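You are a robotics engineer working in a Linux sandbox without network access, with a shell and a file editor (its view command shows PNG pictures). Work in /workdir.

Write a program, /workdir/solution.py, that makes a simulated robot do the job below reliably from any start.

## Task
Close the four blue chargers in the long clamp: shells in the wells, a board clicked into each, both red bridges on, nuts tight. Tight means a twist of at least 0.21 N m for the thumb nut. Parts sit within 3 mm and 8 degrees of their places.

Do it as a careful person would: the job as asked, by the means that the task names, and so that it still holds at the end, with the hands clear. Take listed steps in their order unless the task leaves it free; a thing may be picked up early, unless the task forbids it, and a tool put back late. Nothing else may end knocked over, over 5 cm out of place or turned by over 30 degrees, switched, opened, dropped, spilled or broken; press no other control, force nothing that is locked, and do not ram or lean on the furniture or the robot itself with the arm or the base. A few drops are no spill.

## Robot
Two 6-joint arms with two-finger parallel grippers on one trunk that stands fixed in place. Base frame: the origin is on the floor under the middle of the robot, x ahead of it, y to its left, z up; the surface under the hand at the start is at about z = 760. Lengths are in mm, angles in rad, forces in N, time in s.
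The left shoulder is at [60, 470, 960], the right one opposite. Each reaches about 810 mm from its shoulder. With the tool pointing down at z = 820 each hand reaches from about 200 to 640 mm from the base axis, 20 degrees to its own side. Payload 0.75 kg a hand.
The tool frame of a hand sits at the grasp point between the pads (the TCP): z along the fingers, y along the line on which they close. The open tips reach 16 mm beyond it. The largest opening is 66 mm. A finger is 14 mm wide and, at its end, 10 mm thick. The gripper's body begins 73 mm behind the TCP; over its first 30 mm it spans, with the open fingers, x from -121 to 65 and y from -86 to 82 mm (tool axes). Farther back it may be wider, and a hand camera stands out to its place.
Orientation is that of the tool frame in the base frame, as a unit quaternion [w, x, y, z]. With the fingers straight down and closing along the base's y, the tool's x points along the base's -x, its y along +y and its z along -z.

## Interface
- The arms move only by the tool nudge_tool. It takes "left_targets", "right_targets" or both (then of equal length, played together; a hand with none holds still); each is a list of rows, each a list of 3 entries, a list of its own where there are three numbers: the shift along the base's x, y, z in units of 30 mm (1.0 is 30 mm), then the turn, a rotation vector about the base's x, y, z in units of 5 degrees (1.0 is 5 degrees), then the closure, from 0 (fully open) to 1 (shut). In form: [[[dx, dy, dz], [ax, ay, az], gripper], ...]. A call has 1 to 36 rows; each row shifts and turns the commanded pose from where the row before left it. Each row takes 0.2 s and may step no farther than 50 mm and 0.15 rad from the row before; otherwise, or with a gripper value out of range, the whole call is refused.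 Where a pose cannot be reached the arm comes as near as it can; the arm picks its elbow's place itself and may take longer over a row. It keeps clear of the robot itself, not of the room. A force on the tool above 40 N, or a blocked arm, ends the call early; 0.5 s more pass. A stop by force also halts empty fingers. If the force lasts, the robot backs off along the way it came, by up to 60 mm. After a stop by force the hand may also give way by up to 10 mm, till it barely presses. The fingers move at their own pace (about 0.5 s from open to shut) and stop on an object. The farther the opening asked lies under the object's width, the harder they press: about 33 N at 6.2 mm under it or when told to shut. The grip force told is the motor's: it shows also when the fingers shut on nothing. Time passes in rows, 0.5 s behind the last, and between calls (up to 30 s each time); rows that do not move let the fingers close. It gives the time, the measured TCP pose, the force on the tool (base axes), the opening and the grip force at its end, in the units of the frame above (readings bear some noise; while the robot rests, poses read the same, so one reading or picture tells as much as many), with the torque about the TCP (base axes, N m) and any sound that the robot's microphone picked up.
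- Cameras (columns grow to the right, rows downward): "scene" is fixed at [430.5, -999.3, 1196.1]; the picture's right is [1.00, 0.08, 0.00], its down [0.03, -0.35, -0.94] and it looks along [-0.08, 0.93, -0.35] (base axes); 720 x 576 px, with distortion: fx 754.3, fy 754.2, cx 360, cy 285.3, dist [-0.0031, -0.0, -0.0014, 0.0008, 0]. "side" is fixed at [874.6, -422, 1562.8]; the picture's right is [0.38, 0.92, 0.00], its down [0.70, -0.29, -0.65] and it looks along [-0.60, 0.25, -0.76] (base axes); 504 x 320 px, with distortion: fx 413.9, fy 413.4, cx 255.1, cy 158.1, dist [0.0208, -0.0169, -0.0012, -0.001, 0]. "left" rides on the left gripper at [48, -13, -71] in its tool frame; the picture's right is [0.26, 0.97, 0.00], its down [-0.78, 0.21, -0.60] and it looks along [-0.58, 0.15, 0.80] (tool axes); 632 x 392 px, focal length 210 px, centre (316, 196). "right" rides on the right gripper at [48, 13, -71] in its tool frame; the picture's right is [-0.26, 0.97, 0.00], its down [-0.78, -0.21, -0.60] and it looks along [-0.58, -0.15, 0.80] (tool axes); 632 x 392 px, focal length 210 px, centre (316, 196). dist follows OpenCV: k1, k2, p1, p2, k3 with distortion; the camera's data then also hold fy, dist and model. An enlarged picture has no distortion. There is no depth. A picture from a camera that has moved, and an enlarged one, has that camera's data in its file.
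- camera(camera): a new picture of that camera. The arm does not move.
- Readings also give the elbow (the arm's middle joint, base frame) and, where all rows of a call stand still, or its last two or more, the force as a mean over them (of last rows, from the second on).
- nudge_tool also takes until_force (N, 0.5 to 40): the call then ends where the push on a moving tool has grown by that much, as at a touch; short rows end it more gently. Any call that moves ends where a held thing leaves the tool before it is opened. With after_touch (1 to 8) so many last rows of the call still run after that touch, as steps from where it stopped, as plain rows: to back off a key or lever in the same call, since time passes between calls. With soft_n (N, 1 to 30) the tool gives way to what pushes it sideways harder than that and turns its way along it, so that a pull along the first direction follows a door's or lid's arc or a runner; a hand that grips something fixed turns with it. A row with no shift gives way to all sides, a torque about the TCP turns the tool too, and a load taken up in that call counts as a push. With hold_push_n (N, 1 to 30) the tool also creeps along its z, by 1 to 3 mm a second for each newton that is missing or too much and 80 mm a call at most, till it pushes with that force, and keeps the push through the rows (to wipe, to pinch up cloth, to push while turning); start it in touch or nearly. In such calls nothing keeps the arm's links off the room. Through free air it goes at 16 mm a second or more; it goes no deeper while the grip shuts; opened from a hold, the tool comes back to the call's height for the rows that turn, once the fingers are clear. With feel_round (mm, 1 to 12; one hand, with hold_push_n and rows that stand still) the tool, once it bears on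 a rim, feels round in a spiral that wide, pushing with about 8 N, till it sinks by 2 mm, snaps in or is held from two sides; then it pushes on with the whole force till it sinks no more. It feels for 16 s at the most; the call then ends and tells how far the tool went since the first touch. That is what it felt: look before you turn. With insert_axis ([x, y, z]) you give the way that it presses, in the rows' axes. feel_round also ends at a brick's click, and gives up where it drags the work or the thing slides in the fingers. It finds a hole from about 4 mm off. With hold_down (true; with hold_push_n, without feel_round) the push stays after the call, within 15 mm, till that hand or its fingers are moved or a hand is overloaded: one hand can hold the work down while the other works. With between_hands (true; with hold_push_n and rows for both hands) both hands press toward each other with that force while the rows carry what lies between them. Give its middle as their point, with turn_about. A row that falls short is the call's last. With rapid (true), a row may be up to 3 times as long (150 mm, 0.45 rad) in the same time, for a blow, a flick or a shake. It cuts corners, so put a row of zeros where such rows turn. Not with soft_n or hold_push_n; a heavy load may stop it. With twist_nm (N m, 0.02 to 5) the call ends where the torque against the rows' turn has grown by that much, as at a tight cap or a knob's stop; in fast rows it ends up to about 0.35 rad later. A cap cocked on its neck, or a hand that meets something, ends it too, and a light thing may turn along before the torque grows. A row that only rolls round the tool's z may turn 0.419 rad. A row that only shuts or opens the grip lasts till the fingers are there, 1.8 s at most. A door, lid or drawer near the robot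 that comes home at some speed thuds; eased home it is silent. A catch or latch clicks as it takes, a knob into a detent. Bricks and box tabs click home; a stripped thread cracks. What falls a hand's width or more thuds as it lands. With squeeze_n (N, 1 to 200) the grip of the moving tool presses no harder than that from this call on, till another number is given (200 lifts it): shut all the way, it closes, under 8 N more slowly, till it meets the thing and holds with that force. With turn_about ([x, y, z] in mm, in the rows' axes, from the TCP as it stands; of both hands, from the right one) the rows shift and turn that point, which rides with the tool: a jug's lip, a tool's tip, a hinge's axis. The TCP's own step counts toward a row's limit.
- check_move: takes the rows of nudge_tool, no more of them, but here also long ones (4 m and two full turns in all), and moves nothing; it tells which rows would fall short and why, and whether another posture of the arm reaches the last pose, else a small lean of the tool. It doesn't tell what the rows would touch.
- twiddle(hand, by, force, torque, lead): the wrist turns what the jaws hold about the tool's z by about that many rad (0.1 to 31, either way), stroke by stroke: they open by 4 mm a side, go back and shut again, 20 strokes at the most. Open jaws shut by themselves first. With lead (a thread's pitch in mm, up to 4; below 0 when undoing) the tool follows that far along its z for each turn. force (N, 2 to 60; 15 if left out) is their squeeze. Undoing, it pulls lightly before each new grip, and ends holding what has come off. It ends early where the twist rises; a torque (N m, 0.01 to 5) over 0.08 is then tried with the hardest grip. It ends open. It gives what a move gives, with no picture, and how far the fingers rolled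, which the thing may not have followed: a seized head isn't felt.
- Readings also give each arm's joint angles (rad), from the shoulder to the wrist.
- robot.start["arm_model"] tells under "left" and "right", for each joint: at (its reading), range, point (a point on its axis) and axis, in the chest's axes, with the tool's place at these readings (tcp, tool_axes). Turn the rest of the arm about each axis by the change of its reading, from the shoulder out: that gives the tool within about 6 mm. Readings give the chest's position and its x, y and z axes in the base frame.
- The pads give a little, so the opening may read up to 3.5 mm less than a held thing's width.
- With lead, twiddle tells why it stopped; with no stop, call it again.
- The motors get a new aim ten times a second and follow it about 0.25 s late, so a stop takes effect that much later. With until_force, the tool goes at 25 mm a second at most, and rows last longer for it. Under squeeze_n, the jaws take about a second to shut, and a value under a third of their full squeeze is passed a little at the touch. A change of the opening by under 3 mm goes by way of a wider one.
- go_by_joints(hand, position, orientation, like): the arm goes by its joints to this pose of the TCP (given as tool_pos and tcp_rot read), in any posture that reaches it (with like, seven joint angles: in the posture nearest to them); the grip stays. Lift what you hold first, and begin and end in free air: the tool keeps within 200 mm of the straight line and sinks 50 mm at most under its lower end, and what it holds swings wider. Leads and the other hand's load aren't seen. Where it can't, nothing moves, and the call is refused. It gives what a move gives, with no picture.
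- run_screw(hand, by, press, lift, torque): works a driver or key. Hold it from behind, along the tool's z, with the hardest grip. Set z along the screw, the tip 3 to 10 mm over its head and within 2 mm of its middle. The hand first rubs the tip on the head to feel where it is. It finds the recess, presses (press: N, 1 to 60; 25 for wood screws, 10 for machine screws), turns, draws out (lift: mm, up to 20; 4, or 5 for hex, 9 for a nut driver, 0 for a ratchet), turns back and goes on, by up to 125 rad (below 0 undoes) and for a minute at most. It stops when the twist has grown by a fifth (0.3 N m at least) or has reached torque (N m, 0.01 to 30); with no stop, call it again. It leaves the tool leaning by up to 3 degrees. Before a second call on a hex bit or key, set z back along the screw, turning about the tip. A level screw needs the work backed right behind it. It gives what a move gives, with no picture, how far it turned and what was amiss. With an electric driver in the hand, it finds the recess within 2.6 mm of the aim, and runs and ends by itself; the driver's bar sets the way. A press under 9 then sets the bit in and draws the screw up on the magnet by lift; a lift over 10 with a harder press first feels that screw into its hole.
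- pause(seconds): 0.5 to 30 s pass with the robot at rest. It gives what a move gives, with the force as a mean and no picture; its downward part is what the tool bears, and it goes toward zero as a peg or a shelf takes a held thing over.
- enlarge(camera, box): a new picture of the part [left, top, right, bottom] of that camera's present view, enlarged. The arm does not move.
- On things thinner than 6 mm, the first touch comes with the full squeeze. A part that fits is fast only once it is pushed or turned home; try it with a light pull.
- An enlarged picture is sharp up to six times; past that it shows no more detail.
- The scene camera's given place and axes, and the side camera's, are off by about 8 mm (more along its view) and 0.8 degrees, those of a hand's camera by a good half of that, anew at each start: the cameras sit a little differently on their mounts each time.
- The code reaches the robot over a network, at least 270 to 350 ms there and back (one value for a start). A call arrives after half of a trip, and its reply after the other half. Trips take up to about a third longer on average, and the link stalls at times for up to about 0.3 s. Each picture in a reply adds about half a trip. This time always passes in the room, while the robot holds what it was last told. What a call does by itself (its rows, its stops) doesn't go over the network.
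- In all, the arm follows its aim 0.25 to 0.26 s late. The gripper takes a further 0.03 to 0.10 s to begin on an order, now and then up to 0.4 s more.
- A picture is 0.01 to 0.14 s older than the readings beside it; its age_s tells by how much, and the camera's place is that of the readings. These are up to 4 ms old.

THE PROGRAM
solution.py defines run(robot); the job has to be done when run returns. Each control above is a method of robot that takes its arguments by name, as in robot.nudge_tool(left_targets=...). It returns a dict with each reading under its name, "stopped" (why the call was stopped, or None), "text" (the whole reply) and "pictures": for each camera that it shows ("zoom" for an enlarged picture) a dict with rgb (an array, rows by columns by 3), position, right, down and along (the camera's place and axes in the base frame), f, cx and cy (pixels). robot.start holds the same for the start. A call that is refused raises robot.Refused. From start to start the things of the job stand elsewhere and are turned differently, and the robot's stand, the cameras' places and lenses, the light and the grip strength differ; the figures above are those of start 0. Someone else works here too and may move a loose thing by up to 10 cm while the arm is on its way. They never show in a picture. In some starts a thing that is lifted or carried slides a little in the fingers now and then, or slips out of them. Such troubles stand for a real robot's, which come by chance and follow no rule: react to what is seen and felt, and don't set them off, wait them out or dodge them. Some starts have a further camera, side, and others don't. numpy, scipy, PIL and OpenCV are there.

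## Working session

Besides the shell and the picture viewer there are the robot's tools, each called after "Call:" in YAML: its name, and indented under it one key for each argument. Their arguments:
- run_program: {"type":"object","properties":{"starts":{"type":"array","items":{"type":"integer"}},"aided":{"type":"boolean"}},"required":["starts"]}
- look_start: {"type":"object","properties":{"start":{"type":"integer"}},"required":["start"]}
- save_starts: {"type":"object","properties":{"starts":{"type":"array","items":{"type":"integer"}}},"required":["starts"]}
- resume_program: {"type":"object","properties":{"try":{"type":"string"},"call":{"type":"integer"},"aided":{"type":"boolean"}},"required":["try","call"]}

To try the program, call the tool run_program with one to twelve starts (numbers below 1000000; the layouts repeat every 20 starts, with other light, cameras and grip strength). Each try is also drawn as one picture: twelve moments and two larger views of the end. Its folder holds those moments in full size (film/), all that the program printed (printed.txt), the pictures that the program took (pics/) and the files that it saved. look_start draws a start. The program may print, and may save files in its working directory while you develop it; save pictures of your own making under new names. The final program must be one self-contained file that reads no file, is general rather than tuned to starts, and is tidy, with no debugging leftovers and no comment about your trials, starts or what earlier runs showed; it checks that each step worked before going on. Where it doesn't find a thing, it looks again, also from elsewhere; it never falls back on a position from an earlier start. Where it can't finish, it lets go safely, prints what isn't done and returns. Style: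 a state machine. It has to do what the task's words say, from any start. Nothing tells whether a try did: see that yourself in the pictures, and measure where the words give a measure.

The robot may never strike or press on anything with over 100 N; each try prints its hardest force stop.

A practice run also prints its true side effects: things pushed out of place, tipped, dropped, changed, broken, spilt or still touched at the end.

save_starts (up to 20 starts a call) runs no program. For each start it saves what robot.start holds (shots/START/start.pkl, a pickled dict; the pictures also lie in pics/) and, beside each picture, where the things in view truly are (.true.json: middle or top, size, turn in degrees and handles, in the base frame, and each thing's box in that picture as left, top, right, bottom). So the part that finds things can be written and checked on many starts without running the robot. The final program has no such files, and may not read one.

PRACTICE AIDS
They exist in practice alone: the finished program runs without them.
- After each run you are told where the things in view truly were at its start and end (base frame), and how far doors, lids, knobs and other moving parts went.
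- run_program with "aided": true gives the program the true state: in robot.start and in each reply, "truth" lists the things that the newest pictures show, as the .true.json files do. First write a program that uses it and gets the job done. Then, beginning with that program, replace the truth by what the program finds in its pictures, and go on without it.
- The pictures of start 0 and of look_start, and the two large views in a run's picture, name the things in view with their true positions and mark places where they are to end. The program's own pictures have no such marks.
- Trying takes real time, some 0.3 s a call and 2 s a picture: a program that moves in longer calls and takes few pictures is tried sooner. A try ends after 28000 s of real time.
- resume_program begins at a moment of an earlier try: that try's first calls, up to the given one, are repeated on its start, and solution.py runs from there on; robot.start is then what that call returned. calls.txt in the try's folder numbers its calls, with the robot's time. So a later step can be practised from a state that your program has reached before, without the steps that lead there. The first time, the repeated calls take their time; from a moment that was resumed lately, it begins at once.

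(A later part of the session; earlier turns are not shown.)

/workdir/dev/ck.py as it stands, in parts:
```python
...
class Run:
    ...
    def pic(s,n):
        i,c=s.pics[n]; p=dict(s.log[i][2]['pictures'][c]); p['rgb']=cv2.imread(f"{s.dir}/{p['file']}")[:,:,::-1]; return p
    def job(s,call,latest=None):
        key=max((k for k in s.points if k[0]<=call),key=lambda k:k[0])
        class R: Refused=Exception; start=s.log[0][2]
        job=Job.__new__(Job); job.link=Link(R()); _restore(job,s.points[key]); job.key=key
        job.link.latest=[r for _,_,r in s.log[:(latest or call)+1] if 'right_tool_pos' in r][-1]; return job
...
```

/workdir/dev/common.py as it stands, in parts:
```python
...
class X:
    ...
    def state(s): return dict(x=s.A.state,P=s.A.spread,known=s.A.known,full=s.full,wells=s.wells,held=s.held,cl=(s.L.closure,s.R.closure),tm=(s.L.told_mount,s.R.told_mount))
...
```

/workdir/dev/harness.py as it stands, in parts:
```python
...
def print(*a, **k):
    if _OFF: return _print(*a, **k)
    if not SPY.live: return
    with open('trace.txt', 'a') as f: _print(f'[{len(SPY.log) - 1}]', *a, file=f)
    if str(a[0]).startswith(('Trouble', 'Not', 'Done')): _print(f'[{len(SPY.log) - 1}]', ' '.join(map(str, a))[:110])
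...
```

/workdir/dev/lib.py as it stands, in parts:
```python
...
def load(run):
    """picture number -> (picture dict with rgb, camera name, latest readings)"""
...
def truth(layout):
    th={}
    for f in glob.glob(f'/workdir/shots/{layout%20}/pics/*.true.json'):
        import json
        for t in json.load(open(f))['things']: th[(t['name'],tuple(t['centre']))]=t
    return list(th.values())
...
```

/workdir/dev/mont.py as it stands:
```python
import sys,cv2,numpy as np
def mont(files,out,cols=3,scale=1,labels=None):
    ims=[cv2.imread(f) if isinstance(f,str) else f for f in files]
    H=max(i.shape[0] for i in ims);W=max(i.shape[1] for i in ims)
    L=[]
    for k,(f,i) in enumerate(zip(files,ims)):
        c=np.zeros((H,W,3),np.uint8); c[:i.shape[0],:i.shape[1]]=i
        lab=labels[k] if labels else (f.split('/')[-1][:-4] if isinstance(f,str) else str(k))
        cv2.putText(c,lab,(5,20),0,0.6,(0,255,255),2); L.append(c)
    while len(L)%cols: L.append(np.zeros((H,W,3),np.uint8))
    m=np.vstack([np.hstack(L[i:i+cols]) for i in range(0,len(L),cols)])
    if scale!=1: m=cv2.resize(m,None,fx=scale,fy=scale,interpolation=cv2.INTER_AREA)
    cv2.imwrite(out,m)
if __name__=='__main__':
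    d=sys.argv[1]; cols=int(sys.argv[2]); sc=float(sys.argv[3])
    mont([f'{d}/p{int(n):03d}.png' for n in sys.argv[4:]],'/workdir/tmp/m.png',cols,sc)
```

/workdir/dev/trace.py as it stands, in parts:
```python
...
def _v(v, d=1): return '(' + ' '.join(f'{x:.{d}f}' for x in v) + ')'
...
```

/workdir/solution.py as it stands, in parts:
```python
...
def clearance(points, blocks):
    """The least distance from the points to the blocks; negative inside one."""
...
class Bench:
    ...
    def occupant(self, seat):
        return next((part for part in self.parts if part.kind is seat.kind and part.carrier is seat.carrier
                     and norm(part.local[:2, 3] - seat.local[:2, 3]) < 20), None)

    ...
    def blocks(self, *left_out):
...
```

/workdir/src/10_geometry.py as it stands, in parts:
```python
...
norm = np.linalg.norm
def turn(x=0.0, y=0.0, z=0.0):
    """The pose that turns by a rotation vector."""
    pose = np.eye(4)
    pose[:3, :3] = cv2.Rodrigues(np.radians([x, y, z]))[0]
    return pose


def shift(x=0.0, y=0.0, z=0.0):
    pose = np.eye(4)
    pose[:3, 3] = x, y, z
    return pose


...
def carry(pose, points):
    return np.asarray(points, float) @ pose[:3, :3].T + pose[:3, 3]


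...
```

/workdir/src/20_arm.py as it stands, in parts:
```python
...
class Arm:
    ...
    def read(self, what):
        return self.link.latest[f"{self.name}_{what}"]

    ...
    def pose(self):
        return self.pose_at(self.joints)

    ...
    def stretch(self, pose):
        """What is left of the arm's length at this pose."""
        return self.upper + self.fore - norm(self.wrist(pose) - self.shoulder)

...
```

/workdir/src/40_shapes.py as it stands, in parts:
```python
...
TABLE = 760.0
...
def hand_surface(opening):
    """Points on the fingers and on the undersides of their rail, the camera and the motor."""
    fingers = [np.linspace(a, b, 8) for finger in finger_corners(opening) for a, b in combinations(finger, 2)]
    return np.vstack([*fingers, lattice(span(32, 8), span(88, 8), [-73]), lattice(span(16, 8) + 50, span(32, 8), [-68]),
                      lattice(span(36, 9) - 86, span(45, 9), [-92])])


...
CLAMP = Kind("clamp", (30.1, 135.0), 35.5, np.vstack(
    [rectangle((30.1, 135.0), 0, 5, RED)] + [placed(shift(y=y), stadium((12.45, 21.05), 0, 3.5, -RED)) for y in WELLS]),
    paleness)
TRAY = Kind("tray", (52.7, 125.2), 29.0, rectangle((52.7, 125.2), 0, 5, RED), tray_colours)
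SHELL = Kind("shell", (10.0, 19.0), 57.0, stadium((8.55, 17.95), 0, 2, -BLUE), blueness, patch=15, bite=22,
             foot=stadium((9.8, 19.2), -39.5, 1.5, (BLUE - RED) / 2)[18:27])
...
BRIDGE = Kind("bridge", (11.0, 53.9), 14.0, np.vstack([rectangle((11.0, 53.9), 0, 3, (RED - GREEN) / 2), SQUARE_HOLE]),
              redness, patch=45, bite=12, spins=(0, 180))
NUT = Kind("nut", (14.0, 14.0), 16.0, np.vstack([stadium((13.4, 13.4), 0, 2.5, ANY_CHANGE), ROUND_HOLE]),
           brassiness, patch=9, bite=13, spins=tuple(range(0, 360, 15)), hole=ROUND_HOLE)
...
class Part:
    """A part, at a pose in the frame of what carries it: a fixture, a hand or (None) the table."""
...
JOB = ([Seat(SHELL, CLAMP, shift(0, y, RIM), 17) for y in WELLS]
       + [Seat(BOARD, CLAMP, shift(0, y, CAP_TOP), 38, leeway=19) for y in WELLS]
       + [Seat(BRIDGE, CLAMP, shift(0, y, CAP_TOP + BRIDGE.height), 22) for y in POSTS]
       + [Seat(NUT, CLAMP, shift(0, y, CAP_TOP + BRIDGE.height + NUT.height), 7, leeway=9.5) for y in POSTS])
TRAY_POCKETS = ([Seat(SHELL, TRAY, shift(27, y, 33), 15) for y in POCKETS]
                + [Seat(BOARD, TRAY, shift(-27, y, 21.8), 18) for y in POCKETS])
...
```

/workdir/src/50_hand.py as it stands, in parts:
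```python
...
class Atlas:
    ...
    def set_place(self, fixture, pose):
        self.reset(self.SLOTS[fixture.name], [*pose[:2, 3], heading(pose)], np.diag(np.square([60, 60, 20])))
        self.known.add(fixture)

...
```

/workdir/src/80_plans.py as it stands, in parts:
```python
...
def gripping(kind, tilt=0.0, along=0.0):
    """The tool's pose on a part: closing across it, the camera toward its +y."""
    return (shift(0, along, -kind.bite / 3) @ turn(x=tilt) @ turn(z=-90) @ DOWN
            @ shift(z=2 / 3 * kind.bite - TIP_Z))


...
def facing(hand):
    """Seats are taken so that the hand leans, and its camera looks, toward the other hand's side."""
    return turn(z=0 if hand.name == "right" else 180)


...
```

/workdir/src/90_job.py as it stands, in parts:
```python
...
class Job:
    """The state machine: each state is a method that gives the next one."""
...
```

```bash
cd /workdir; cat src/80_plans.py dev/x2.py dev/opt.py dev/trace.py dev/harness.py dev/build.sh dev/ck.py
```

```text
# ------------------------------------------------------------------ choosing hands and grips

HOVER = 26.0                # a held part waits this far over the mouth of its seat
TILTS = range(0, 37, 4)     # a hand reaches farther with its fingers leaning outward
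RELAY_COST = 14.0           # in degrees of tilt

Plan = namedtuple("Plan", "cost hand part spin grip seat")


def gripping(kind, tilt=0.0, along=0.0):
    """The tool's pose on a part: closing across it, the camera toward its +y."""
    return (shift(0, along, -kind.bite / 3) @ turn(x=tilt) @ turn(z=-90) @ DOWN
            @ shift(z=2 / 3 * kind.bite - TIP_Z))


def opening_for(kind):
    return 2 * kind.half[0] + 13


def facing(hand):
    """Seats are taken so that the hand leans, and its camera looks, toward the other hand's side."""
    return turn(z=0 if hand.name == "right" else 180)


class Planner:
    def __init__(self, bench, right, left):
        self.bench, self.right, self.left = bench, right, left

    def strain(self, hand, tool, kind, blocks):
        """What speaks against a pose of the tool: infinite if it is out of reach or meets something."""
        lifted = shift(z=35) @ tool
        if not (hand.reaches(tool) and hand.reaches(lifted)):
            return np.inf
        room = clearance(carry(tool, hand_surface(opening_for(kind))), blocks)
        return 4 * max(6 - room, 0) + 0.8 * max(22 - hand.stretch(lifted), 0) if room > -2 else np.inf

    def moves(self, hand, part, seats):
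        """The ways in which one hand can bring a part to one of the seats."""
        kind, pose, blocks = part.kind, self.bench.pose(part), self.bench.blocks(part)
        spins = [turn(z=spin) @ facing(hand) for spin in kind.spins]
        for tilt in TILTS:
            ways = []
            for along in (0, -15, 15, -30, 30) if kind is BRIDGE else (0,):
                grip = gripping(kind, tilt, along)
                starts = [self.strain(hand, pose @ spin @ grip, kind, blocks)
                          + abs(wrap(heading(pose @ spin @ facing(hand)))) / 100 for spin in spins]
                for seat in seats if min(starts) < np.inf else ():
                    if not (tilt and kind is NUT and seat.carrier is CLAMP):
                        end = self.bench.pose(seat) @ shift(z=seat.leeway) @ facing(hand) @ grip
                        cost = tilt + abs(along) / 2 + min(starts) + self.strain(hand, end, kind, blocks)
                        ways += [Plan(cost, hand, part, spins[np.argmin(starts)], grip, seat)] * int(cost < np.inf)
            yield from ways
            if len({way.seat for way in ways if way.cost < tilt + 6}) == len(seats):
                return

    def onward_cost(self, rest, seat):
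        stand_in = Part(rest.kind, rest.carrier, rest.local)
        return min((way.cost for way in self.moves(self.right, stand_in, [seat])), default=np.inf)

    def rests(self, kind, spots):
        """Where a part can be left for another grip."""
        seats = [rest for rest in RESTS if rest.kind is kind and self.bench.located(rest)]
        if kind in (BRIDGE, NUT):
            roomy = {(x, y) for x, y, room in spots if room > kind.half[1] + 12}
            nearest = sorted(roomy, key=lambda spot: np.hypot(spot[0] - 300, spot[1] + (kind is NUT) * 200))
            seats += [Seat(kind, None, shift(x, y, TABLE + kind.height), 0) for x, y in nearest[:4]]
        return [rest for rest in seats if not self.bench.occupant(rest)]

    def route(self, seat, spots):
        """The best next move toward filling the seat, directly or by way of a rest; None if there is none."""
        spares = self.bench.spares(seat.kind)
        ways = [way for hand in (self.right, self.left)[:1 + (seat.kind is SHELL)] for part in spares
                for way in self.moves(hand, part, [seat])]
        if min((way.cost for way in ways), default=np.inf) > 24:
            onward = {rest: self.onward_cost(rest, seat) for rest in self.rests(seat.kind, spots) if rest is not seat}
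            rests = [rest for rest, cost in onward.items() if cost < np.inf]
            for hand, part in product((self.left, self.right), spares if rests else ()):
                if hand is self.left or part.carrier is None:
                    ways += [way._replace(cost=RELAY_COST + max(way.cost, onward[way.seat]) + way.cost / 10)
                             for way in self.moves(hand, part, rests)]
        return min(ways, key=lambda way: way.cost, default=None)


JOB[:]=[JOB[i] for i in (0,3,4,7,8,10)]; STOP=()
def _truth(job):
    h=job.right; r=job.link.call('camera',camera='right'); C=job.bench.atlas.pose(CLAMP)@shift(y=65)
    T=[t for t in r.get('truth',[]) if 'nut' in t['name'] and t['centre'][2]>830]
    return [(t['centre'][2],t['yaw'],t['tilt']) for t in T]
def _say(job,tag,truth=True):
    h=job.right; C=job.bench.atlas.pose(CLAMP)@shift(y=65); r=job.link.latest
    print(tag,'tool',_v(carry(invert(C),h.pose[:3,3])),'lean',round(lean_of(h.pose@DOWN),1),'q6',round(np.degrees(h.joints[5]),1),'w',h.opening,h.read('finger_force'),'F',_v(h.force,0),'T',h.read('ft_torque'),r.get('heard') or '',_truth(job) if truth else '')
def twist(h): return -h.told[:3,2]@h.read('ft_torque')
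def screw(self):
    h=self.right; nut=self.plan.part; _say(self,'begin')
    miss=lambda: gap(h.pose,self.bench.atlas.pose(CLAMP)@shift(0,65,nut.local[2,3]-11+TIP_Z))[:3]
    def back(to):
        h.set_opening(42); shot=self.look(h); self.bench.confirm(shot,nut,3,(1,1,3,1,1,.1))
        h.roll(to); _say(self,'back',0)
        for _ in range(3):
            if norm(miss()*[1,1,.7])<2.5: break
            h.roll(to+1.3,miss()*.8); h.roll(to); _say(self,'again',0)
    nudge=h.told[:3,3]+[0,0,3]-h.pose_at(h.command)[:3,3]
    for i in range(10):
        h.roll(STROKE,nudge); _say(self,'turned')
        if twist(h)>.12 and nut.local[2,3]<61: break
        back(-STROKE); nudge=miss()*.7-[0,0,1]
        h.set_opening(0,squeeze_n=12); _say(self,'shut',0)
    back(-1.5)
    h.set_opening(0,squeeze_n=200); _say(self,'hard')
    for i in range(26):
        h.roll(h.command[5]+.12,rest=0 if i%2 else 2); _say(self,'step')
        if twist(h)>.42: break
    self.link.call('pause',seconds=3); _say(self,'pause',0)
    h.set_opening(40); _say(self,'open'); h.rise(30); _say(self,'end')
Job.screw=screw
STOP=()


# ---- development tracing and checkpoints
import io as _io, sys as _sys, types as _types
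_CONST = {f'{n}{i}': o for n in ('JOB', 'RESTS') for i, o in enumerate(globals()[n])}
_CONST.update({k.name: k for k in (CLAMP, TRAY, SHELL, BOARD, BRIDGE, NUT)})
def _dump(job):
    ids = {id(o): n for n, o in _CONST.items()}; ids[id(job.link.robot)] = 'robot'
    class P(_pickle.Pickler):
        def persistent_id(s, o):
            if isinstance(o, type) and globals().get(o.__name__) is o and o.__module__ == Job.__module__: return 'class:' + o.__name__
            return ids.get(id(o))
    keep = job.link.latest; job.link.latest = None; f = _io.BytesIO(); P(f).dump(job.__dict__); job.link.latest = keep; return f.getvalue()
def _restore(job, data):
    class U(_pickle.Unpickler):
        def persistent_load(s, n): return job.link.robot if n == 'robot' else globals()[n[6:]] if n.startswith('class:') else _CONST[n]
    d = U(_io.BytesIO(data)).load(); job.__dict__.update(d)
def _v(v, d=1): return '(' + ' '.join(f'{x:.{d}f}' for x in v) + ')'
VERBOSE = globals().get('VERBOSE', 1); _steps = []; POINTS = {}
def _wrap(cls, name, after=None, before=None):
    f = getattr(cls, name)
    def g(s, *a, **k):
        b = before(s, *a, **k) if before else None
        r = f(s, *a, **k)
        if after: after(s, r, b, *a, **k)
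        return r
    g.__name__ = name; setattr(cls, name, g)
def _lower_before(h, goal, point, mouth, **k): _steps.clear(); h._g = (goal, point, mouth)
def _lower_after(h, r, b, goal, point, mouth, **k):
    h._g = None; print(f'   lower n{len(_steps)} met={r}', *_steps[-(12 if VERBOSE > 1 else 7):])
def _steer_after(h, r, b, *a):
    if getattr(h, '_g', None):
        e = -gap(h.pose @ h._g[1], h._g[0]); _steps.append(f'[{e[0]:.1f} {e[1]:.1f} z{e[2]:.1f} F{h.force[2]:.0f}{" " + str(h.link.latest["heard"]) if h.link.latest.get("heard") else ""}]')
_wrap(Arm, 'lower', _lower_after, _lower_before); _wrap(Arm, 'steer', _steer_after)
def _show_fit(s, r, b, model, pose, *a, **k): s.last = r if not any(model is k.hole for k in (BOARD, NUT)) or not hasattr(s, 'last') else s.last
_wrap(Shot, 'fit', _show_fit)
_wrap(Bench, 'confirm', lambda s, r, b, shot, part, *a, **k: print(f'   confirm p{SPY.n} {part.kind.name} {r} s{shot.last.support:.2f}/{shot.last.count} moved', _v(as_vector(invert(b) @ s.pose(part))), 'at', _v(part.local[:3, 3]), 'missed' * bool(getattr(shot, 'missed', 0)), *[f.name for f in getattr(shot, 'missed', [])]), lambda s, shot, part, *a, **k: s.pose(part))
_wrap(Bench, 'confirm_load', lambda s, r, b, shot: print(f'   load p{SPY.n} {r} s{shot.last.support:.2f}/{shot.last.count} slid', _v(as_vector(invert(b) @ shot.hand.load.local)), f'w{shot.hand.opening}', 'missed' * bool(shot.missed), *[f.name for f in shot.missed]), lambda s, shot: shot.hand.load.local)
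def _state(name):
    f = getattr(Job, name)
    def g(job, *a):
        if not a: POINTS[len(SPY.log) - 1, name] = _dump(job)
        if name in globals().get('STOP', ()) and SPY.moved: raise _End
        SPY.moved = True
        if name == 'approach':
            p = job.plan; print(f'== {len(JOB) - len(job.open_seats)} {p.part.kind.name} {p.hand.name} cost {p.cost:.0f} tilt {lean_of(p.grip @ DOWN):.0f} along {p.grip[1, 3]:.0f} from', _v(job.bench.pose(p.part)[:3, 3], 0), 'to', p.seat.carrier and p.seat.carrier.name, _v(p.seat.local[:3, 3], 0))
        elif VERBOSE > 1 or name in ('search', 'tighten', 'finish'): print(' >', name)
        return f(job, *a)
    g.__name__ = name; setattr(Job, name, g)
for _n in 'choose search approach grasp bring insert release click screw tighten verify finish'.split():
    if hasattr(Job, _n): _state(_n)
def _call_after(s, r, b, control, **k):
    if control == 'twiddle': print('   twiddle', k['by'], {x: r.get(x) for x in ('fingers rolled', 'strokes', 'stopped', 'heard', 'right_width', 't')})
    elif r.get('heard') and r['heard'] != 'snap': print('   heard', r['heard'])
_wrap(Link, 'call', _call_after)
def main(robot):
    SPY.moved = False
    try:
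        if 'RESUME' not in globals(): return Job(robot).run()
        folder, call, name = RESUME; old = _pickle.load(open(f'/workdir/runs/{folder}/log.pkl', 'rb')); points = _pickle.load(open(f'/workdir/runs/{folder}/points.pkl', 'rb'))
        POINTS.update({k: v for k, v in points.items() if k[0] < call})
        SPY.log = old[:call + 1]; SPY.n = sum(len(r['pictures']) for _, _, r in SPY.log)
        job = Job.__new__(Job); job.link = Link(robot); _restore(job, points[call, name])
        job.link.latest = [r for _, _, r in SPY.log if 'right_tool_pos' in r][-1]
        job.survey = getattr(job, globals().get('ENTER', name)); _d = _dump
        def first(): del job.survey; return getattr(job, globals().get('ENTER', name))
        job.survey = first; job.run()
    finally:
        if not _OFF: _pickle.dump(POINTS, open('points.pkl', 'wb'))


# ---- development harness
import pickle as _pickle, time as _time, os as _os
np.set_printoptions(precision=2, suppress=True, linewidth=200)
_OFF = globals().get('_OFF', 0)
class _End(BaseException): pass
class _Spy:
    """Logs every call; with REPLAY=(run folder, calls) first answers from that run's log."""
    def __init__(s, robot, replay):
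        s._r = robot; s.Refused = robot.Refused; s.log = []; s.n = 0; s.old = []; s.start = robot.start
        if replay:
            s.dir = '/workdir/runs/' + replay[0]; s.old = _pickle.load(open(s.dir + '/log.pkl', 'rb'))[:replay[1] + 1]
            s.start = s._fill(s.old[0][2])
        s.log.append(('start', {}, s._strip(s.start)))
    def _fill(s, r):
        return {**r, 'pictures': {c: {**p, 'rgb': cv2.imread(s.dir + '/' + p['file'])[:, :, ::-1]} for c, p in r['pictures'].items()}}
    def _strip(s, r):
        out = {k: v for k, v in r.items() if k != 'pictures'}; out['pictures'] = {}
        for c, p in r.get('pictures', {}).items():
            s.n += 1; f = f'p{s.n:03d}.png'
            if not _OFF: cv2.imwrite(f, np.ascontiguousarray(p['rgb'][:, :, ::-1]))
            out['pictures'][c] = {**{k: v for k, v in p.items() if k != 'rgb'}, 'file': f}
            p['file'] = f
        return out
    @property
    def live(s): return len(s.log) >= len(s.old)
    def __getattr__(s, name):
        def f(**k):
            if not s.live:
                was, k, r = s.old[len(s.log)]; assert was == name, (len(s.log), was, name); r = s._fill(r)
            elif _OFF: raise _End
            else: r = getattr(s._r, name)(**k)
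            s.log.append((name, k, s._strip(r))); return r
        return f
_print = print
def print(*a, **k):
    if _OFF: return _print(*a, **k)
    if not SPY.live: return
    with open('trace.txt', 'a') as f: _print(f'[{len(SPY.log) - 1}]', *a, file=f)
    if str(a[0]).startswith(('Trouble', 'Not', 'Done')): _print(f'[{len(SPY.log) - 1}]', ' '.join(map(str, a))[:110])
_run = globals().get('run')
def run(robot):
    global SPY
    SPY = spy = _Spy(robot, globals().get('REPLAY')); t0 = _time.time()
    try: (globals().get('main') or _run)(spy)
    except _End: pass
    finally:
        if not _OFF: _pickle.dump(spy.log, open('log.pkl', 'wb'))
        _print('real time', round(_time.time() - t0), 'calls', len(spy.log) - 1, 'pics', spy.n)
#!/bin/bash
# build.sh [experiment files]: concatenates the sources with the harness
cd /workdir; cat src/*.py "$@" dev/harness.py > solution.py; python3 -m py_compile solution.py
"""offline access to a run's checkpoints"""
import sys,glob,pickle
sys.path.insert(0,'/workdir/dev')
from mont import mont
_OFF=1
exec(''.join(open(f).read() for f in sorted(glob.glob('/workdir/src/*.py'))+['/workdir/dev/trace.py','/workdir/dev/harness.py']))
class _S: n=0; log=[0]; live=True; moved=False
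SPY=_S()
from lib import draw, truth, plot
class Run:
    def __init__(s,name):
        s.dir='/workdir/runs/'+name; s.log=pickle.load(open(s.dir+'/log.pkl','rb')); s.points=pickle.load(open(s.dir+'/points.pkl','rb'))
        s.pics={int(p['file'][1:-4]):(i,c) for i,(n,k,r) in enumerate(s.log) for c,p in r['pictures'].items()}
    def pic(s,n):
        i,c=s.pics[n]; p=dict(s.log[i][2]['pictures'][c]); p['rgb']=cv2.imread(f"{s.dir}/{p['file']}")[:,:,::-1]; return p
    def job(s,call,latest=None):
        key=max((k for k in s.points if k[0]<=call),key=lambda k:k[0])
        class R: Refused=Exception; start=s.log[0][2]
        job=Job.__new__(Job); job.link=Link(R()); _restore(job,s.points[key]); job.key=key
        job.link.latest=[r for _,_,r in s.log[:(latest or call)+1] if 'right_tool_pos' in r][-1]; return job
    def shot(s,n,observe=True):
        i,c=s.pics[n]; job=s.job(i-1,i); c=s.log[i][1].get('camera',c); hand=getattr(job,c); shot=hand.develop(s.pic(n))
        shot.missed=job.bench.observe(shot) if observe else []
        return job,shot
def ortho(shot,pose,half,k=12):
    xs,ys=np.arange(-half[0],half[0],1/k),np.arange(-half[1],half[1],1/k)
    P=lattice(xs,ys,[0]).reshape(len(xs),len(ys),3); px=shot.project(carry(pose,P)).astype(np.float32)
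    im=cv2.remap(shot.rgb,px,None,cv2.INTER_CUBIC); return np.ascontiguousarray(np.clip(im,0,255).astype(np.uint8)[:,:,::-1])
from scipy.optimize import least_squares
def sizefit(shot,P,make,half,blocks=(),reach=2.5):
    x=np.r_[0,0,0,half]
    for it in range(3):
        pose=lambda x:P@shift(x[0],x[1])@turn(z=x[2])
        m=make(half); base=placed(pose(x),rescale(m,half,x[3:])); ok=shot.sees(base[:,:3])&in_sight(base[:,:3],shot.eye,blocks)
        if ok.mean()<.7: return None
        found,across,trust=shot.measure(base[ok],reach)
        res=lambda x:((shot.project(placed(pose(x),rescale(m,half,x[3:]))[ok,:3])-found)*across).sum(1)*trust
        x=least_squares(res,x,loss='soft_l1',f_scale=.4).x
    return np.r_[x,np.sqrt(np.mean(res(x)**2))]
def rescale(m,h0,h1):
    m=m.copy(); m[:,:2]*=np.array(h1)/h0; return m
```

```bash
cd /workdir; ls runs | tr '\n' ' '; echo; cat > dev/s1.py <<'EOF'
import pickle,glob,re
for f in sorted(glob.glob('runs/*/log.pkl')):
    n=f.split('/')[1]
    if int(n[:3])<13: continue
    log=pickle.load(open(f,'rb'))
    ev=[]
    for i,(name,k,r) in enumerate(log):
        s=r.get('stopped'); h=r.get('heard')
        if s and name!='twiddle': ev.append((i,s[:50],r.get('right_width'),r.get('left_width')))
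        elif h and 'thud' in str(h): ev.append((i,h))
    print(n,len(log),ev[:6])
EOF
python3 dev/s1.py; cat dev/t11.py
```

```text
002_start0 003_start12 004_start12 004_start3 005_start12 006_start20 006_start21 006_start22 006_start23 006_start24 006_start25 006_start26 006_start27 006_start28 006_start29 007_start12 008_start12 008_start3 009_start12 010_start12 011_start12 012_start12 013_start12 014_start12 015_start14 016_start12 016_start5 017_start12 018_start8 019_start12 019_start5 019_start8 020_start8 021_start8 022_start100 022_start101 022_start103 022_start104 022_start105 022_start108 022_start110 022_start111 022_start113 022_start115 022_start116 022_start117 023_start123 023_start133 023_start136 024_start136 025_start123 025_start133 025_start136 
013_start12 128 []
014_start12 194 []
015_start14 22 []
016_start12 225 []
016_start5 225 []
017_start12 225 []
018_start8 330 []
019_start12 254 []
019_start5 768 [(745, 'stopped in row 10 (right hand): the held thing lef', 0.0, 28.8)]
019_start8 535 []
020_start8 545 []
021_start8 599 []
022_start100 787 []
022_start101 944 []
022_start103 746 []
022_start104 906 []
022_start105 797 [(741, 'stopped in row 25 (right hand): the arm was blocke', 50.0, 28.8), (742, 'stopped in row 3 (right hand): the held thing left', 40.8, 28.8)]
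022_start108 631 []
022_start110 862 []
022_start111 862 [(577, 'stopped in row 9 (left hand): the held thing left ', 34.4, 0.0)]
022_start113 717 []
022_start115 938 [(746, 'stopped in row 3 (right hand): the held thing left', 0.0, 35.5)]
022_start116 672 [(476, 'stopped in row 10 (right hand): the held thing lef', 0.0, 28.5), (613, 'stopped in row 3 (right hand): the held thing left', 0.1, 28.5)]
022_start117 1079 [(887, 'stopped in row 3 (right hand): the held thing left', 0.1, 28.8)]
023_start123 483 []
023_start133 321 []
023_start136 369 [(261, 'stopped in row 7 (right hand): the force on the to', 40.9, 66.1), (267, 'stopped in row 26 (right hand): the force on the t', 38.8, 66.1), (287, 'stopped in row 34 (right hand): the force on the t', 35.3, 66.1), (293, 'stopped in row 31 (right hand): the force on the t', 35.1, 66.1), (306, 'stopped in row 25 (right hand): the force on the t', 37.9, 66.1)]
024_start136 39 []
025_start123 363 []
025_start133 351 []
025_start136 333 []
# offline: plans for each surveyed layout
exec(open('/workdir/dev/t10.py').read().split("    T=truth(st)")[0]+'''
    L,R=H; PL=Planner(B,R,L); spots=sum([B.free_spots(s) for s in shots],[]); out=[]; t0=time.time()
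    for seat in JOB:
        for _ in range(3):
            p=PL.route(seat,spots)
            if not p: out.append(seat.kind.name+'?'); break
            out.append(f'{p.part.kind.name[:2]}{p.hand.name[0].upper()}{lean_of(p.grip@DOWN):.0f}'+(f'/{p.cost:.0f}' if abs(p.cost-lean_of(p.grip@DOWN))>2 else '')+('' if p.seat is seat else '>'+(p.seat.carrier.name[0] if p.seat.carrier else 'm')))
            p.part.carrier,p.part.local=p.seat.carrier,p.seat.local
            if p.seat is seat: B.fitted.append(p.part); break
    print(st,*out,len(spots),f'{time.time()-t0:.0f}s')
''')
```

```bash
cd /workdir; cat > dev/s2.py <<'EOF'
import pickle,sys,numpy as np
np.set_printoptions(precision=1,suppress=True,linewidth=200)
n,a,b=sys.argv[1],int(sys.argv[2]),int(sys.argv[3])
log=pickle.load(open(f'runs/{n}/log.pkl','rb'))
for i in range(a,min(b+1,len(log))):
    name,k,r=log[i]
    h='left' if 'left_targets' in k else 'right'
    rows=k.get(h+'_targets')
    if 'right_tool_pos' not in r: print(i,name,k); continue
    d=f"rows {len(rows)} max {max(np.linalg.norm(x[0]) for x in rows)*30:.0f}mm g{rows[-1][2]:.2f}" if rows else k
    print(i,name,d,h,'t',r['t'],r[h+'_tool_pos'],'w',r[h+'_width'],r[h+'_finger_force'],r[h+'_contact_force'],r.get('heard') or '',(r['stopped'] or '')[:200])
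EOF
python3 dev/s2.py 022_start111 568 578; echo; python3 dev/s2.py 022_start116 468 477; echo;  python3 dev/s2.py 019_start5 738 747; for s in 111 116; do tail -3 runs/022_start$s/calls.txt | cut -c1-200; ls runs/022_start$s | grep -v '^p[0-9]'; done; cat dev/t10.py
```

```text
568 nudge_tool rows 3 max 3mm g0.47 left t 969.8 [287.3, 118.4, 799.0] w 34.9 0.1 [1.2, -1.9, 2.7]  
569 nudge_tool rows 3 max 2mm g0.47 left t 971.3 [287.0, 118.7, 792.6] w 34.9 0.0 [0.5, -0.7, 2.0]  
570 nudge_tool rows 3 max 1mm g0.47 left t 972.8 [286.5, 118.1, 789.8] w 34.9 0.0 [0.9, -0.9, 3.1]  
571 nudge_tool rows 3 max 1mm g0.47 left t 974.3 [286.2, 118.1, 786.4] w 34.9 0.1 [-0.1, -1.3, 2.5]  
572 nudge_tool rows 3 max 1mm g0.47 left t 975.8 [286.2, 118.4, 783.5] w 34.9 0.0 [1.6, -1.3, 2.1]  
573 nudge_tool rows 3 max 1mm g0.47 left t 977.4 [285.2, 119.1, 779.4] w 34.9 0.1 [-0.4, 0.0, 2.0]  
574 nudge_tool rows 3 max 0mm g1.00 left t 979.0 [285.2, 119.0, 779.2] w 21.4 20.8 [-1.4, 2.0, 5.5]  
575 nudge_tool rows 3 max 15mm g1.00 left t 980.5 [284.6, 120.0, 783.4] w 21.4 21.1 [0.4, -1.9, -4.8]  
576 nudge_tool rows 3 max 1mm g1.00 left t 982.0 [285.0, 119.1, 786.6] w 21.4 20.5 [0.1, 0.2, -5.5]  
577 nudge_tool rows 26 max 38mm g1.00 left t 984.6 [289.3, 112.7, 897.8] w 0.0 16.3 [0.4, -2.1, 3.5]  stopped in row 9 (left hand): the held thing left the tool; the commanded pose is now the measured one
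578 nudge_tool rows 18 max 38mm g1.00 left t 989.1 [393.7, -15.8, 817.1] w 0.0 16.5 [2.0, -3.1, 1.5]  

468 nudge_tool rows 3 max 1mm g0.47 right t 764.0 [285.0, -56.9, 787.5] w 34.7 0.0 [-0.7, -0.2, 2.2]  
469 nudge_tool rows 3 max 1mm g0.47 right t 765.4 [285.4, -55.7, 786.7] w 34.7 0.1 [-0.1, 0.8, 1.5]  
470 nudge_tool rows 3 max 1mm g0.47 right t 766.8 [284.8, -55.7, 784.6] w 34.7 0.0 [-0.6, -1.3, 2.1]  
471 nudge_tool rows 3 max 1mm g0.47 right t 768.2 [284.8, -55.6, 781.8] w 34.7 0.1 [0.4, -0.9, 2.8]  
472 nudge_tool rows 3 max 1mm g0.47 right t 769.6 [285.7, -53.8, 779.6] w 34.7 0.1 [1.6, 2.9, 1.4]  
473 nudge_tool rows 3 max 0mm g1.00 right t 771.2 [285.7, -54.0, 779.5] w 21.3 32.8 [0.2, -1.2, 5.6]  
474 nudge_tool rows 3 max 19mm g1.00 right t 772.6 [283.9, -56.3, 781.8] w 21.3 32.8 [-0.8, -2.1, -5.0]  
475 nudge_tool rows 3 max 3mm g1.00 right t 774.0 [285.8, -55.1, 787.3] w 21.3 33.7 [0.1, -0.9, -5.0]  
476 nudge_tool rows 36 max 18mm g1.00 right t 776.8 [288.5, -51.4, 906.8] w 0.0 25.1 [-1.3, -3.2, 0.7]  stopped in row 10 (right hand): the held thing left the tool; the commanded pose is now the measured one
477 nudge_tool rows 36 max 7mm g1.00 right t 784.9 [371.5, -197.8, 900.4] w 0.0 25.8 [6.4, 6.1, 0.0]  

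738 nudge_tool rows 3 max 1mm g0.38 right t 1210.5 [252.7, -254.3, 790.0] w 41.3 0.1 [-0.1, 0.4, 2.5]  
739 nudge_tool rows 3 max 1mm g0.38 right t 1212.1 [253.0, -254.2, 787.6] w 41.3 0.0 [-0.3, 0.8, 2.7]  
740 nudge_tool rows 3 max 1mm g0.38 right t 1213.5 [253.3, -254.0, 783.8] w 41.3 0.0 [2.0, 0.0, 2.1]  
741 nudge_tool rows 3 max 0mm g0.38 right t 1214.9 [253.1, -254.4, 783.1] w 41.3 0.2 [0.8, -0.3, 2.4]  
742 nudge_tool rows 3 max 0mm g1.00 right t 1216.6 [253.6, -254.1, 782.9] w 26.7 33.1 [1.0, -0.6, 10.1]  
743 nudge_tool rows 3 max 11mm g1.00 right t 1218.0 [252.2, -255.0, 787.6] w 26.7 33.0 [-1.3, -1.2, -6.1]  
744 nudge_tool rows 3 max 1mm g1.00 right t 1219.5 [253.6, -253.6, 791.4] w 26.7 32.8 [0.0, -0.2, -6.5]  
745 nudge_tool rows 14 max 32mm g1.00 right t 1222.2 [309.5, -219.7, 904.9] w 0.0 17.0 [5.1, 5.0, 0.2] thud, thud stopped in row 10 (right hand): the held thing left the tool; the commanded pose is now the measured one
746 nudge_tool rows 8 max 28mm g1.00 right t 1224.7 [405.3, -161.6, 894.8] w 0.0 16.7 [-0.5, -0.3, 2.6]  
747 nudge_tool rows 9 max 30mm g0.38 right t 1227.5 [322.3, -83.7, 820.4] w 40.6 0.0 [1.8, 1.1, 2.5]  
859 1879.2 s nudge_tool
860 1879.5 s camera
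861 1882.9 s nudge_tool
calls.txt
film
film.png
log.pkl
pics
points.pkl
printed.txt
solution.py
trace.txt
669 1243.3 s nudge_tool
670 1244.8 s nudge_tool
671 1246.2 s nudge_tool
calls.txt
film
film.png
log.pkl
pics
points.pkl
printed.txt
solution.py
trace.txt
from lib import *
import time
class FakeRobot: pass
ims=[]
for run in sys.argv[1:]:
    log=pickle.load(open(f'/workdir/runs/{run}/log.pkl','rb')); P=load(run); st=int(run.split('start')[1]); n0=len(log[0][2]['pictures'])
    r=FakeRobot(); r.start=dict(log[0][2]); r.start['pictures']={c:p for k,(p,c,_) in P.items() if k<=n0}
    link=Link(r); H=[Hand(link,h) for h in('left','right')]; B=Bench(H); t0=time.time()
    for h in H:
        ps=[p for k,(p,c,_) in P.items() if c==h.name][:4]; B.atlas.set_mount(h,h.find_mount(ps))
        shots=[h.develop(p) for p in ps]
        for s in shots: h.situate(s); B.observe(s)
        for s in shots:
            h.situate(s)
            for k in(BRIDGE,NUT): B.spot(s,k)
        if len(sys.argv)<4: ims+=[draw(s,[placed(B.pose(p),p.kind.outline) for p in B.parts],mask=True) for s in shots]
    T=truth(st); out=[]
    for p in B.parts:
        if p.carrier is None:
            c=B.pose(p)[:3,3]; t=min([t for t in T if p.kind.name in t['name']],key=lambda t:norm(np.array(t['centre'][:2])-c[:2])); out.append(f"{p.kind.name} {c.round()} e{norm(np.array(t['centre'][:2])-c[:2]):.0f}")
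    print(st,[f.name for f in B.atlas.known],len(B.spares(SHELL)),len(B.spares(BOARD)),*out,f'{time.time()-t0:.0f}s')
if ims: mont(ims,'/workdir/tmp/m.png',3,.8)
```

```bash
cd /workdir; sed -n 1,200p dev/lib.py | grep -n "def truth" -A12; cat > dev/s3.py <<'EOF'
from lib import *
for st in range(20):
    T=truth(st); out=[]
    for t in T:
        n=t['name']
        if any(k in n for k in('clamp','tray','bridge','nut')):
            out.append(f"{n[:14].replace(' ','_')}({t['centre'][0]:.0f},{t['centre'][1]:.0f},{t.get('yaw',0):.0f})")
    print(st,*out)
EOF
cd dev; python3 s3.py
```

```text
34:def truth(layout):
35-    th={}
36-    for f in glob.glob(f'/workdir/shots/{layout%20}/pics/*.true.json'):
37-        import json
38-        for t in json.load(open(f))['things']: th[(t['name'],tuple(t['centre']))]=t
39-    return list(th.values())
40-def plot(series,title='',size=(420,330),xl=None,yl=None,lines=False):
41-    W,H=size; im=np.full((H,W,3),255,np.uint8)
42-    X=np.concatenate([np.asarray(s[0],float) for s in series]); Y=np.concatenate([np.asarray(s[1],float) for s in series])
43-    x0,x1=xl or (X.min(),X.max()+1e-9); y0,y1=yl or (Y.min(),Y.max()+1e-9)
44-    px=lambda x,y:(int(35+(x-x0)/(x1-x0)*(W-45)),int(H-20-(y-y0)/(y1-y0)*(H-40)))
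45-    def ticks(a,b):
46-        st=10**np.floor(np.log10((b-a)/4)); st*=[k for k in(1,2,5,10) if (b-a)/(st*k)<9][0]; return np.arange(np.ceil(a/st),np.floor(b/st)+1)*st
0 red_bridge(536,-129,-73) red_bridge(313,6,101) thumb_nut(383,-379,-62) thumb_nut(390,-282,133) grey_kit_tray(434,-72,-87)
1 red_bridge(243,211,94) red_bridge(325,-285,-99) thumb_nut(235,-54,-98) thumb_nut(260,-115,85) grey_kit_tray(344,115,-98)
2 red_bridge(324,134,-115) red_bridge(337,-71,100) thumb_nut(377,-201,-53) thumb_nut(511,-71,13) grey_kit_tray(450,106,-96)
3 red_bridge(353,136,-32) red_bridge(351,-371,82) thumb_nut(480,-133,25) thumb_nut(467,-233,178) grey_kit_tray(358,-74,-103)
4 red_bridge(317,66,-81) red_bridge(349,-181,-98) thumb_nut(563,-124,-166) thumb_nut(375,-412,173) grey_kit_tray(445,40,-90)
5 red_bridge(287,108,-130) red_bridge(284,-188,-166) thumb_nut(316,-101,-7) thumb_nut(256,-260,-99) grey_kit_tray(411,134,-87)
6 red_bridge(391,133,86) red_bridge(372,-27,-87) thumb_nut(432,-288,-21) thumb_nut(371,-297,-163) grey_kit_tray(497,-17,-95)
7 red_bridge(355,53,-97) red_bridge(351,-132,-83) thumb_nut(534,-51,81) thumb_nut(390,-235,-94) grey_kit_tray(445,140,-90)
8 red_bridge(365,189,-24) red_bridge(501,-126,83) thumb_nut(293,-226,105) thumb_nut(322,-390,15) grey_kit_tray(320,-11,-102)
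9 red_bridge(445,350,-29) red_bridge(337,266,-124) thumb_nut(297,-64,-81) thumb_nut(377,-208,-40) grey_kit_tray(450,155,-90)
10 red_bridge(273,130,-74) red_bridge(296,-165,130) thumb_nut(288,-384,153) thumb_nut(504,-207,-32) grey_kit_tray(381,54,-94)
11 red_bridge(289,123,-107) red_bridge(286,-135,69) thumb_nut(480,-164,-150) thumb_nut(295,-336,-141) grey_kit_tray(395,40,-90)
12 red_bridge(331,-9,129) red_bridge(340,-194,157) thumb_nut(302,-388,41) thumb_nut(364,-403,-41) grey_kit_tray(445,-10,-90)
13 red_bridge(270,142,62) red_bridge(271,-31,67) thumb_nut(471,-99,-150) thumb_nut(332,-245,-43) grey_kit_tray(374,6,-90)
14 red_bridge(349,261,179) red_bridge(297,-271,179) thumb_nut(405,-115,-126) thumb_nut(311,-329,-151) grey_kit_tray(414,43,-90)
15 red_bridge(264,83,-107) red_bridge(368,209,-7) thumb_nut(305,-396,-85) thumb_nut(286,-63,-89) grey_kit_tray(402,22,-84)
16 red_bridge(283,-53,-136) red_bridge(322,-158,-165) thumb_nut(270,-230,-104) thumb_nut(460,-271,122) grey_kit_tray(406,13,-92)
17 red_bridge(292,-168,-164) red_bridge(276,12,-69) thumb_nut(474,-91,4) thumb_nut(308,-262,119) grey_kit_tray(387,106,-90)
18 red_bridge(271,100,116) red_bridge(258,-128,-111) thumb_nut(320,-158,16) thumb_nut(260,-329,-71) grey_kit_tray(394,59,-87)
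19 red_bridge(374,341,-157) red_bridge(293,6,-119) thumb_nut(327,-219,-19) thumb_nut(356,-354,-51) grey_kit_tray(405,123,-89)
```

```bash
cd /workdir; time python3 dev/t11.py 006_start26 006_start29 006_start22 006_start27 006_start25
```

```text
26 shR0/5 shR20 shR36/38 shell? boR0 boR4 boR20/22 boL16/38>t boR20/22 brR0 brR32/40 nuR0 nuR0 347 5s
29 shL32/56>c shR0/6 shL32/56>c shR0/6 shL32/56>c shR0/6 shL32/38 boR28 boL0/42>t boR28 boL0/42>t boR28 boL0/42>t boR28 brL28/45>m brR0 bridge? nuR0 nuR0 619 7s
22 shR16/21 shR36 shL16/36>t shR16/21 shL12/36>t shR16/21 boR8 boL0/22>t boR8 boL0/22>t boR8 boL0/22>t boR8 brR0 brL8/37>t brR12/23 nuR0 nuR12/28>m nuR0 482 9s
27 shR32 shL8/48>t shR32 shL8/48>t shR32 shL8/48>t shR32 boR16/20 boL0/34>t boR16/20 boL0/34>t boR16/20 boL0/34>t boR16/20 brR0 brR0/10 nuR0 nuR16/62>m nuR0 608 5s
25 shR20/24 shL0/38>t shR20/24 shL0/38>t shR20/24 shL0/38>t shR20/24 boR8/10 boL0/24>t boR8/10 boL0/24>t boR8/10 boL0/24>t boR8/10 brR0 brR12/18 nuR0 nuR0 623 3s
real	1m17.943s
user	1m30.823s
sys	0m1.870s
```

```bash
cd /workdir; cat > dev/s4.py <<'EOF'
from lib import *
for st in range(20):
    T=truth(st); print(st,*[f"{t['name'][:22]}({t['centre'][0]:.0f},{t['centre'][1]:.0f},{t.get('yaw',0):.0f})" for t in T if any(k in t['name'] for k in('clamp','jig','fixture'))])
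print(sorted({t['name'] for t in truth(6)}))
EOF
cd dev; python3 s4.py; ls ../shots/6/pics ../shots/9/pics
```

```text
0
1
2
3 closing jig(630,-380,-90)
4
5
6
7
8
9
10
11
12
13 closing jig(630,-280,-90)
14
15
16
17
18
19
['blue shell', 'grey kit tray', 'red bridge', 'test button', 'tested board', 'tester power button', 'thumb nut', 'usb test plug']
../shots/6/pics:
000_left.json
000_left.png
000_left.true.json
000_right.json
000_right.png
000_right.true.json
000_scene.json
000_scene.png
000_scene.true.json
000_side.json
000_side.png
000_side.true.json

../shots/9/pics:
000_left.json
000_left.png
000_left.true.json
000_right.json
000_right.png
000_right.true.json
000_scene.json
000_scene.png
000_scene.true.json
000_side.json
000_side.png
000_side.true.json
```

```bash
cd /workdir; cat > dev/s5.py <<'EOF'
exec(open('/workdir/dev/ck.py').read())
import glob
seen={}
for d in sorted(glob.glob('/workdir/runs/022_*'))+sorted(glob.glob('/workdir/runs/015_*')):
    try:
        R=Run(d.split('/')[-1]); j=R.job(40); print(d[-12:],_v(j.bench.atlas.state[24:27],0))
    except Exception as e: print(d,e)
EOF
python3 dev/s5.py; cat > dev/s6.py <<'EOF'
exec(open('/workdir/dev/t10.py').read().split("    T=truth(st)")[0]+'''
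    print(st,B.atlas.state[24:].round())
    pickle.dump(0,open('/dev/null','wb'))
''')
EOF
python3 dev/s6.py 006_start2{0,1,2,3,4,5,6,7,8,9}
```

```text
022_start100 (456 -376 0)
022_start101 (413 -229 0)
022_start103 (414 -384 -0)
022_start104 (459 -275 0)
022_start105 (403 -230 0)
022_start108 (414 -281 0)
022_start110 (414 -278 0)
022_start111 (410 -276 0)
022_start113 (410 -283 -0)
022_start115 (411 -280 -0)
022_start116 (414 -327 0)
022_start117 (414 -228 0)
/workdir/runs/015_start14 [Errno 2] No such file or directory: '/workdir/runs/015_start14/points.pkl'
20 [ 454. -377.    0.  427.  -70.    3.]
21 [ 412. -229.    0.  345.  116.   -8.]
22 [ 456. -231.   -0.  448.  104.   -7.]
23 [ 414. -380.    0.  360.  -75.  -12.]
24 [ 461. -280.   -0.  447.   39.   -0.]
25 [ 403. -232.   -0.  407.  131.    2.]
26 [ 513. -334.   -0.  501.  -20.   -5.]
27 [ 463. -186.   -1.  451.  134.   -1.]
28 [ 413. -282.   -0.  325.  -12.  -12.]
29 [ 451. -177.    0.  451.  163.    1.]
```

View /workdir/shots/6/pics/000_side.png

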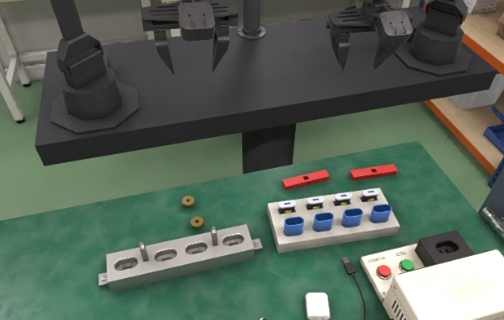

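View /workdir/shots/9/pics/000_side.png

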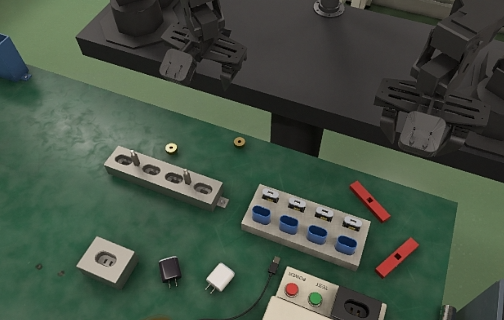

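```bash
cd /workdir; cat > dev/mk.py <<'EOF'
"""a bench built from the truth of a layout (no pictures)"""
exec(open('/workdir/dev/ck.py').read())
CLAMPS={0:(455,-377),1:(412,-229),2:(456,-231),3:(414,-382),4:(460,-278),5:(403,-231),6:(513,-332),7:(463,-184),8:(413,-282),9:(451,-180),10:(414,-278),11:(410,-276),12:(462,-330),13:(410,-283),14:(420,-278),15:(411,-280),16:(414,-327),17:(414,-228),18:(408,-278),19:(410,-228)}
def world(st):
    log=pickle.load(open('/workdir/runs/022_start100/log.pkl','rb')); R_=Run('022_start100')
    class R: Refused=Exception; start=dict(log[0][2])
    R.start['pictures']={c:R_.pic(n) for n,(i,c) in R_.pics.items() if i==0}
    job=Job(R()); B=job.bench; T=truth(st)
    B.atlas.set_place(CLAMP,shift(*CLAMPS[st%20],0))
    for t in T:
        x,y,z=t['centre']; n=t['name']
        if 'tray' in n and TRAY not in B.atlas.known: B.atlas.set_place(TRAY,shift(x,y,0)@turn(z=t['yaw']+90))
        k=BRIDGE if 'bridge' in n else NUT if 'nut' in n else None
        if k and not any(p.kind is k and norm(p.local[:2,3]-[x,y])<10 for p in B.parts): B.parts.append(Part(k,None,shift(x,y,TABLE+k.height)@turn(z=t['yaw']+90)))
    return job
def spots_of(job):
    bl=job.bench.blocks(); out=[]
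    for x in np.arange(210,520,20):
        for y in np.arange(-500,380,20):
            r=min(clearance([[x,y,765]],bl),x-192,520-x)
            if r>40: out.append((x,y,r))
    return out
EOF
cat > dev/s7.py <<'EOF'
exec(open('/workdir/dev/mk.py').read())
job=world(int(sys.argv[1])); B=job.bench; PL=job.planner; R,L=job.right,job.left
print(R.upper,R.fore,R.hand,R.shoulder,R.limits)
for h in (R,L):
  for i,p in enumerate(TRAY_POCKETS[:4]+JOB[:4]):
    part=B.occupant(p); bl=B.blocks(part)
    print(h.name,_v(B.pose(p)[:3,3],0),*[f"{t}:{h.stretch(shift(z=35)@B.pose(p)@facing(h)@gripping(SHELL,t)):.0f}/{clearance(carry(B.pose(p)@facing(h)@gripping(SHELL,t),hand_surface(33)),bl):.0f}" for t in range(0,49,8)])
EOF
python3 dev/s7.py 6
```

```text
305.87621679365657 299.950495915576 199.80843325545598 [  60.  -470.   959.9] [[-3.05  3.05]
 [-1.82  1.22]
 [ 0.03  3.11]
 [-3.05  3.05]
 [-1.83  2.2 ]
 [-3.05  3.05]]
right (516 -109 822) 0:17/12 8:36/12 16:54/13 24:72/6 32:88/0 40:102/-0 48:114/-9
right (521 -49 822) 0:-25/12 8:-5/12 16:15/13 24:34/13 32:52/14 40:68/13 48:81/-5
right (527 11 822) 0:-70/12 8:-49/12 16:-27/13 24:-7/13 32:12/14 40:29/1 48:43/-8
right (532 70 822) 0:-117/12 8:-95/12 16:-73/13 24:-51/13 32:-31/11 40:-13/1 48:2/-8
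right (513 -303 822) 0:115/4 8:124/5 16:132/6 24:139/6 32:145/7 40:149/7 48:152/-9
right (513 -361 822) 0:131/4 8:137/5 16:142/6 24:146/6 32:149/7 40:150/8 48:150/9
right (513 -433 822) 0:142/4 8:144/5 16:145/6 24:145/6 32:144/7 40:141/8 48:138/9
right (513 -231 822) 0:86/4 8:98/5 16:110/6 24:121/6 32:130/7 40:138/8 48:143/-9
left (516 -109 822) 0:-137/12 8:-117/12 16:-97/13 24:-78/13 32:-60/11 40:-45/1 48:-31/-8
left (521 -49 822) 0:-95/12 8:-76/12 16:-57/13 24:-40/13 32:-23/14 40:-9/1 48:4/-8
left (527 11 822) 0:-55/12 8:-38/12 16:-21/13 24:-5/13 32:10/14 40:23/14 48:34/11
left (532 70 822) 0:-19/12 8:-3/12 16:12/13 24:26/13 32:39/14 40:50/15 48:59/16
left (513 -303 822) 0:-295/4 8:-271/5 16:-247/6 24:-224/6 32:-202/7 40:-183/8 48:-165/6
left (513 -361 822) 0:-345/4 8:-320/5 16:-296/6 24:-273/6 32:-251/7 40:-231/7 48:-213/-9
left (513 -433 822) 0:-408/4 8:-383/5 16:-359/6 24:-335/6 32:-312/7 40:-292/8 48:-274/-9
left (513 -231 822) 0:-234/4 8:-210/5 16:-187/6 24:-165/6 32:-144/7 40:-125/-2 48:-108/-7
```

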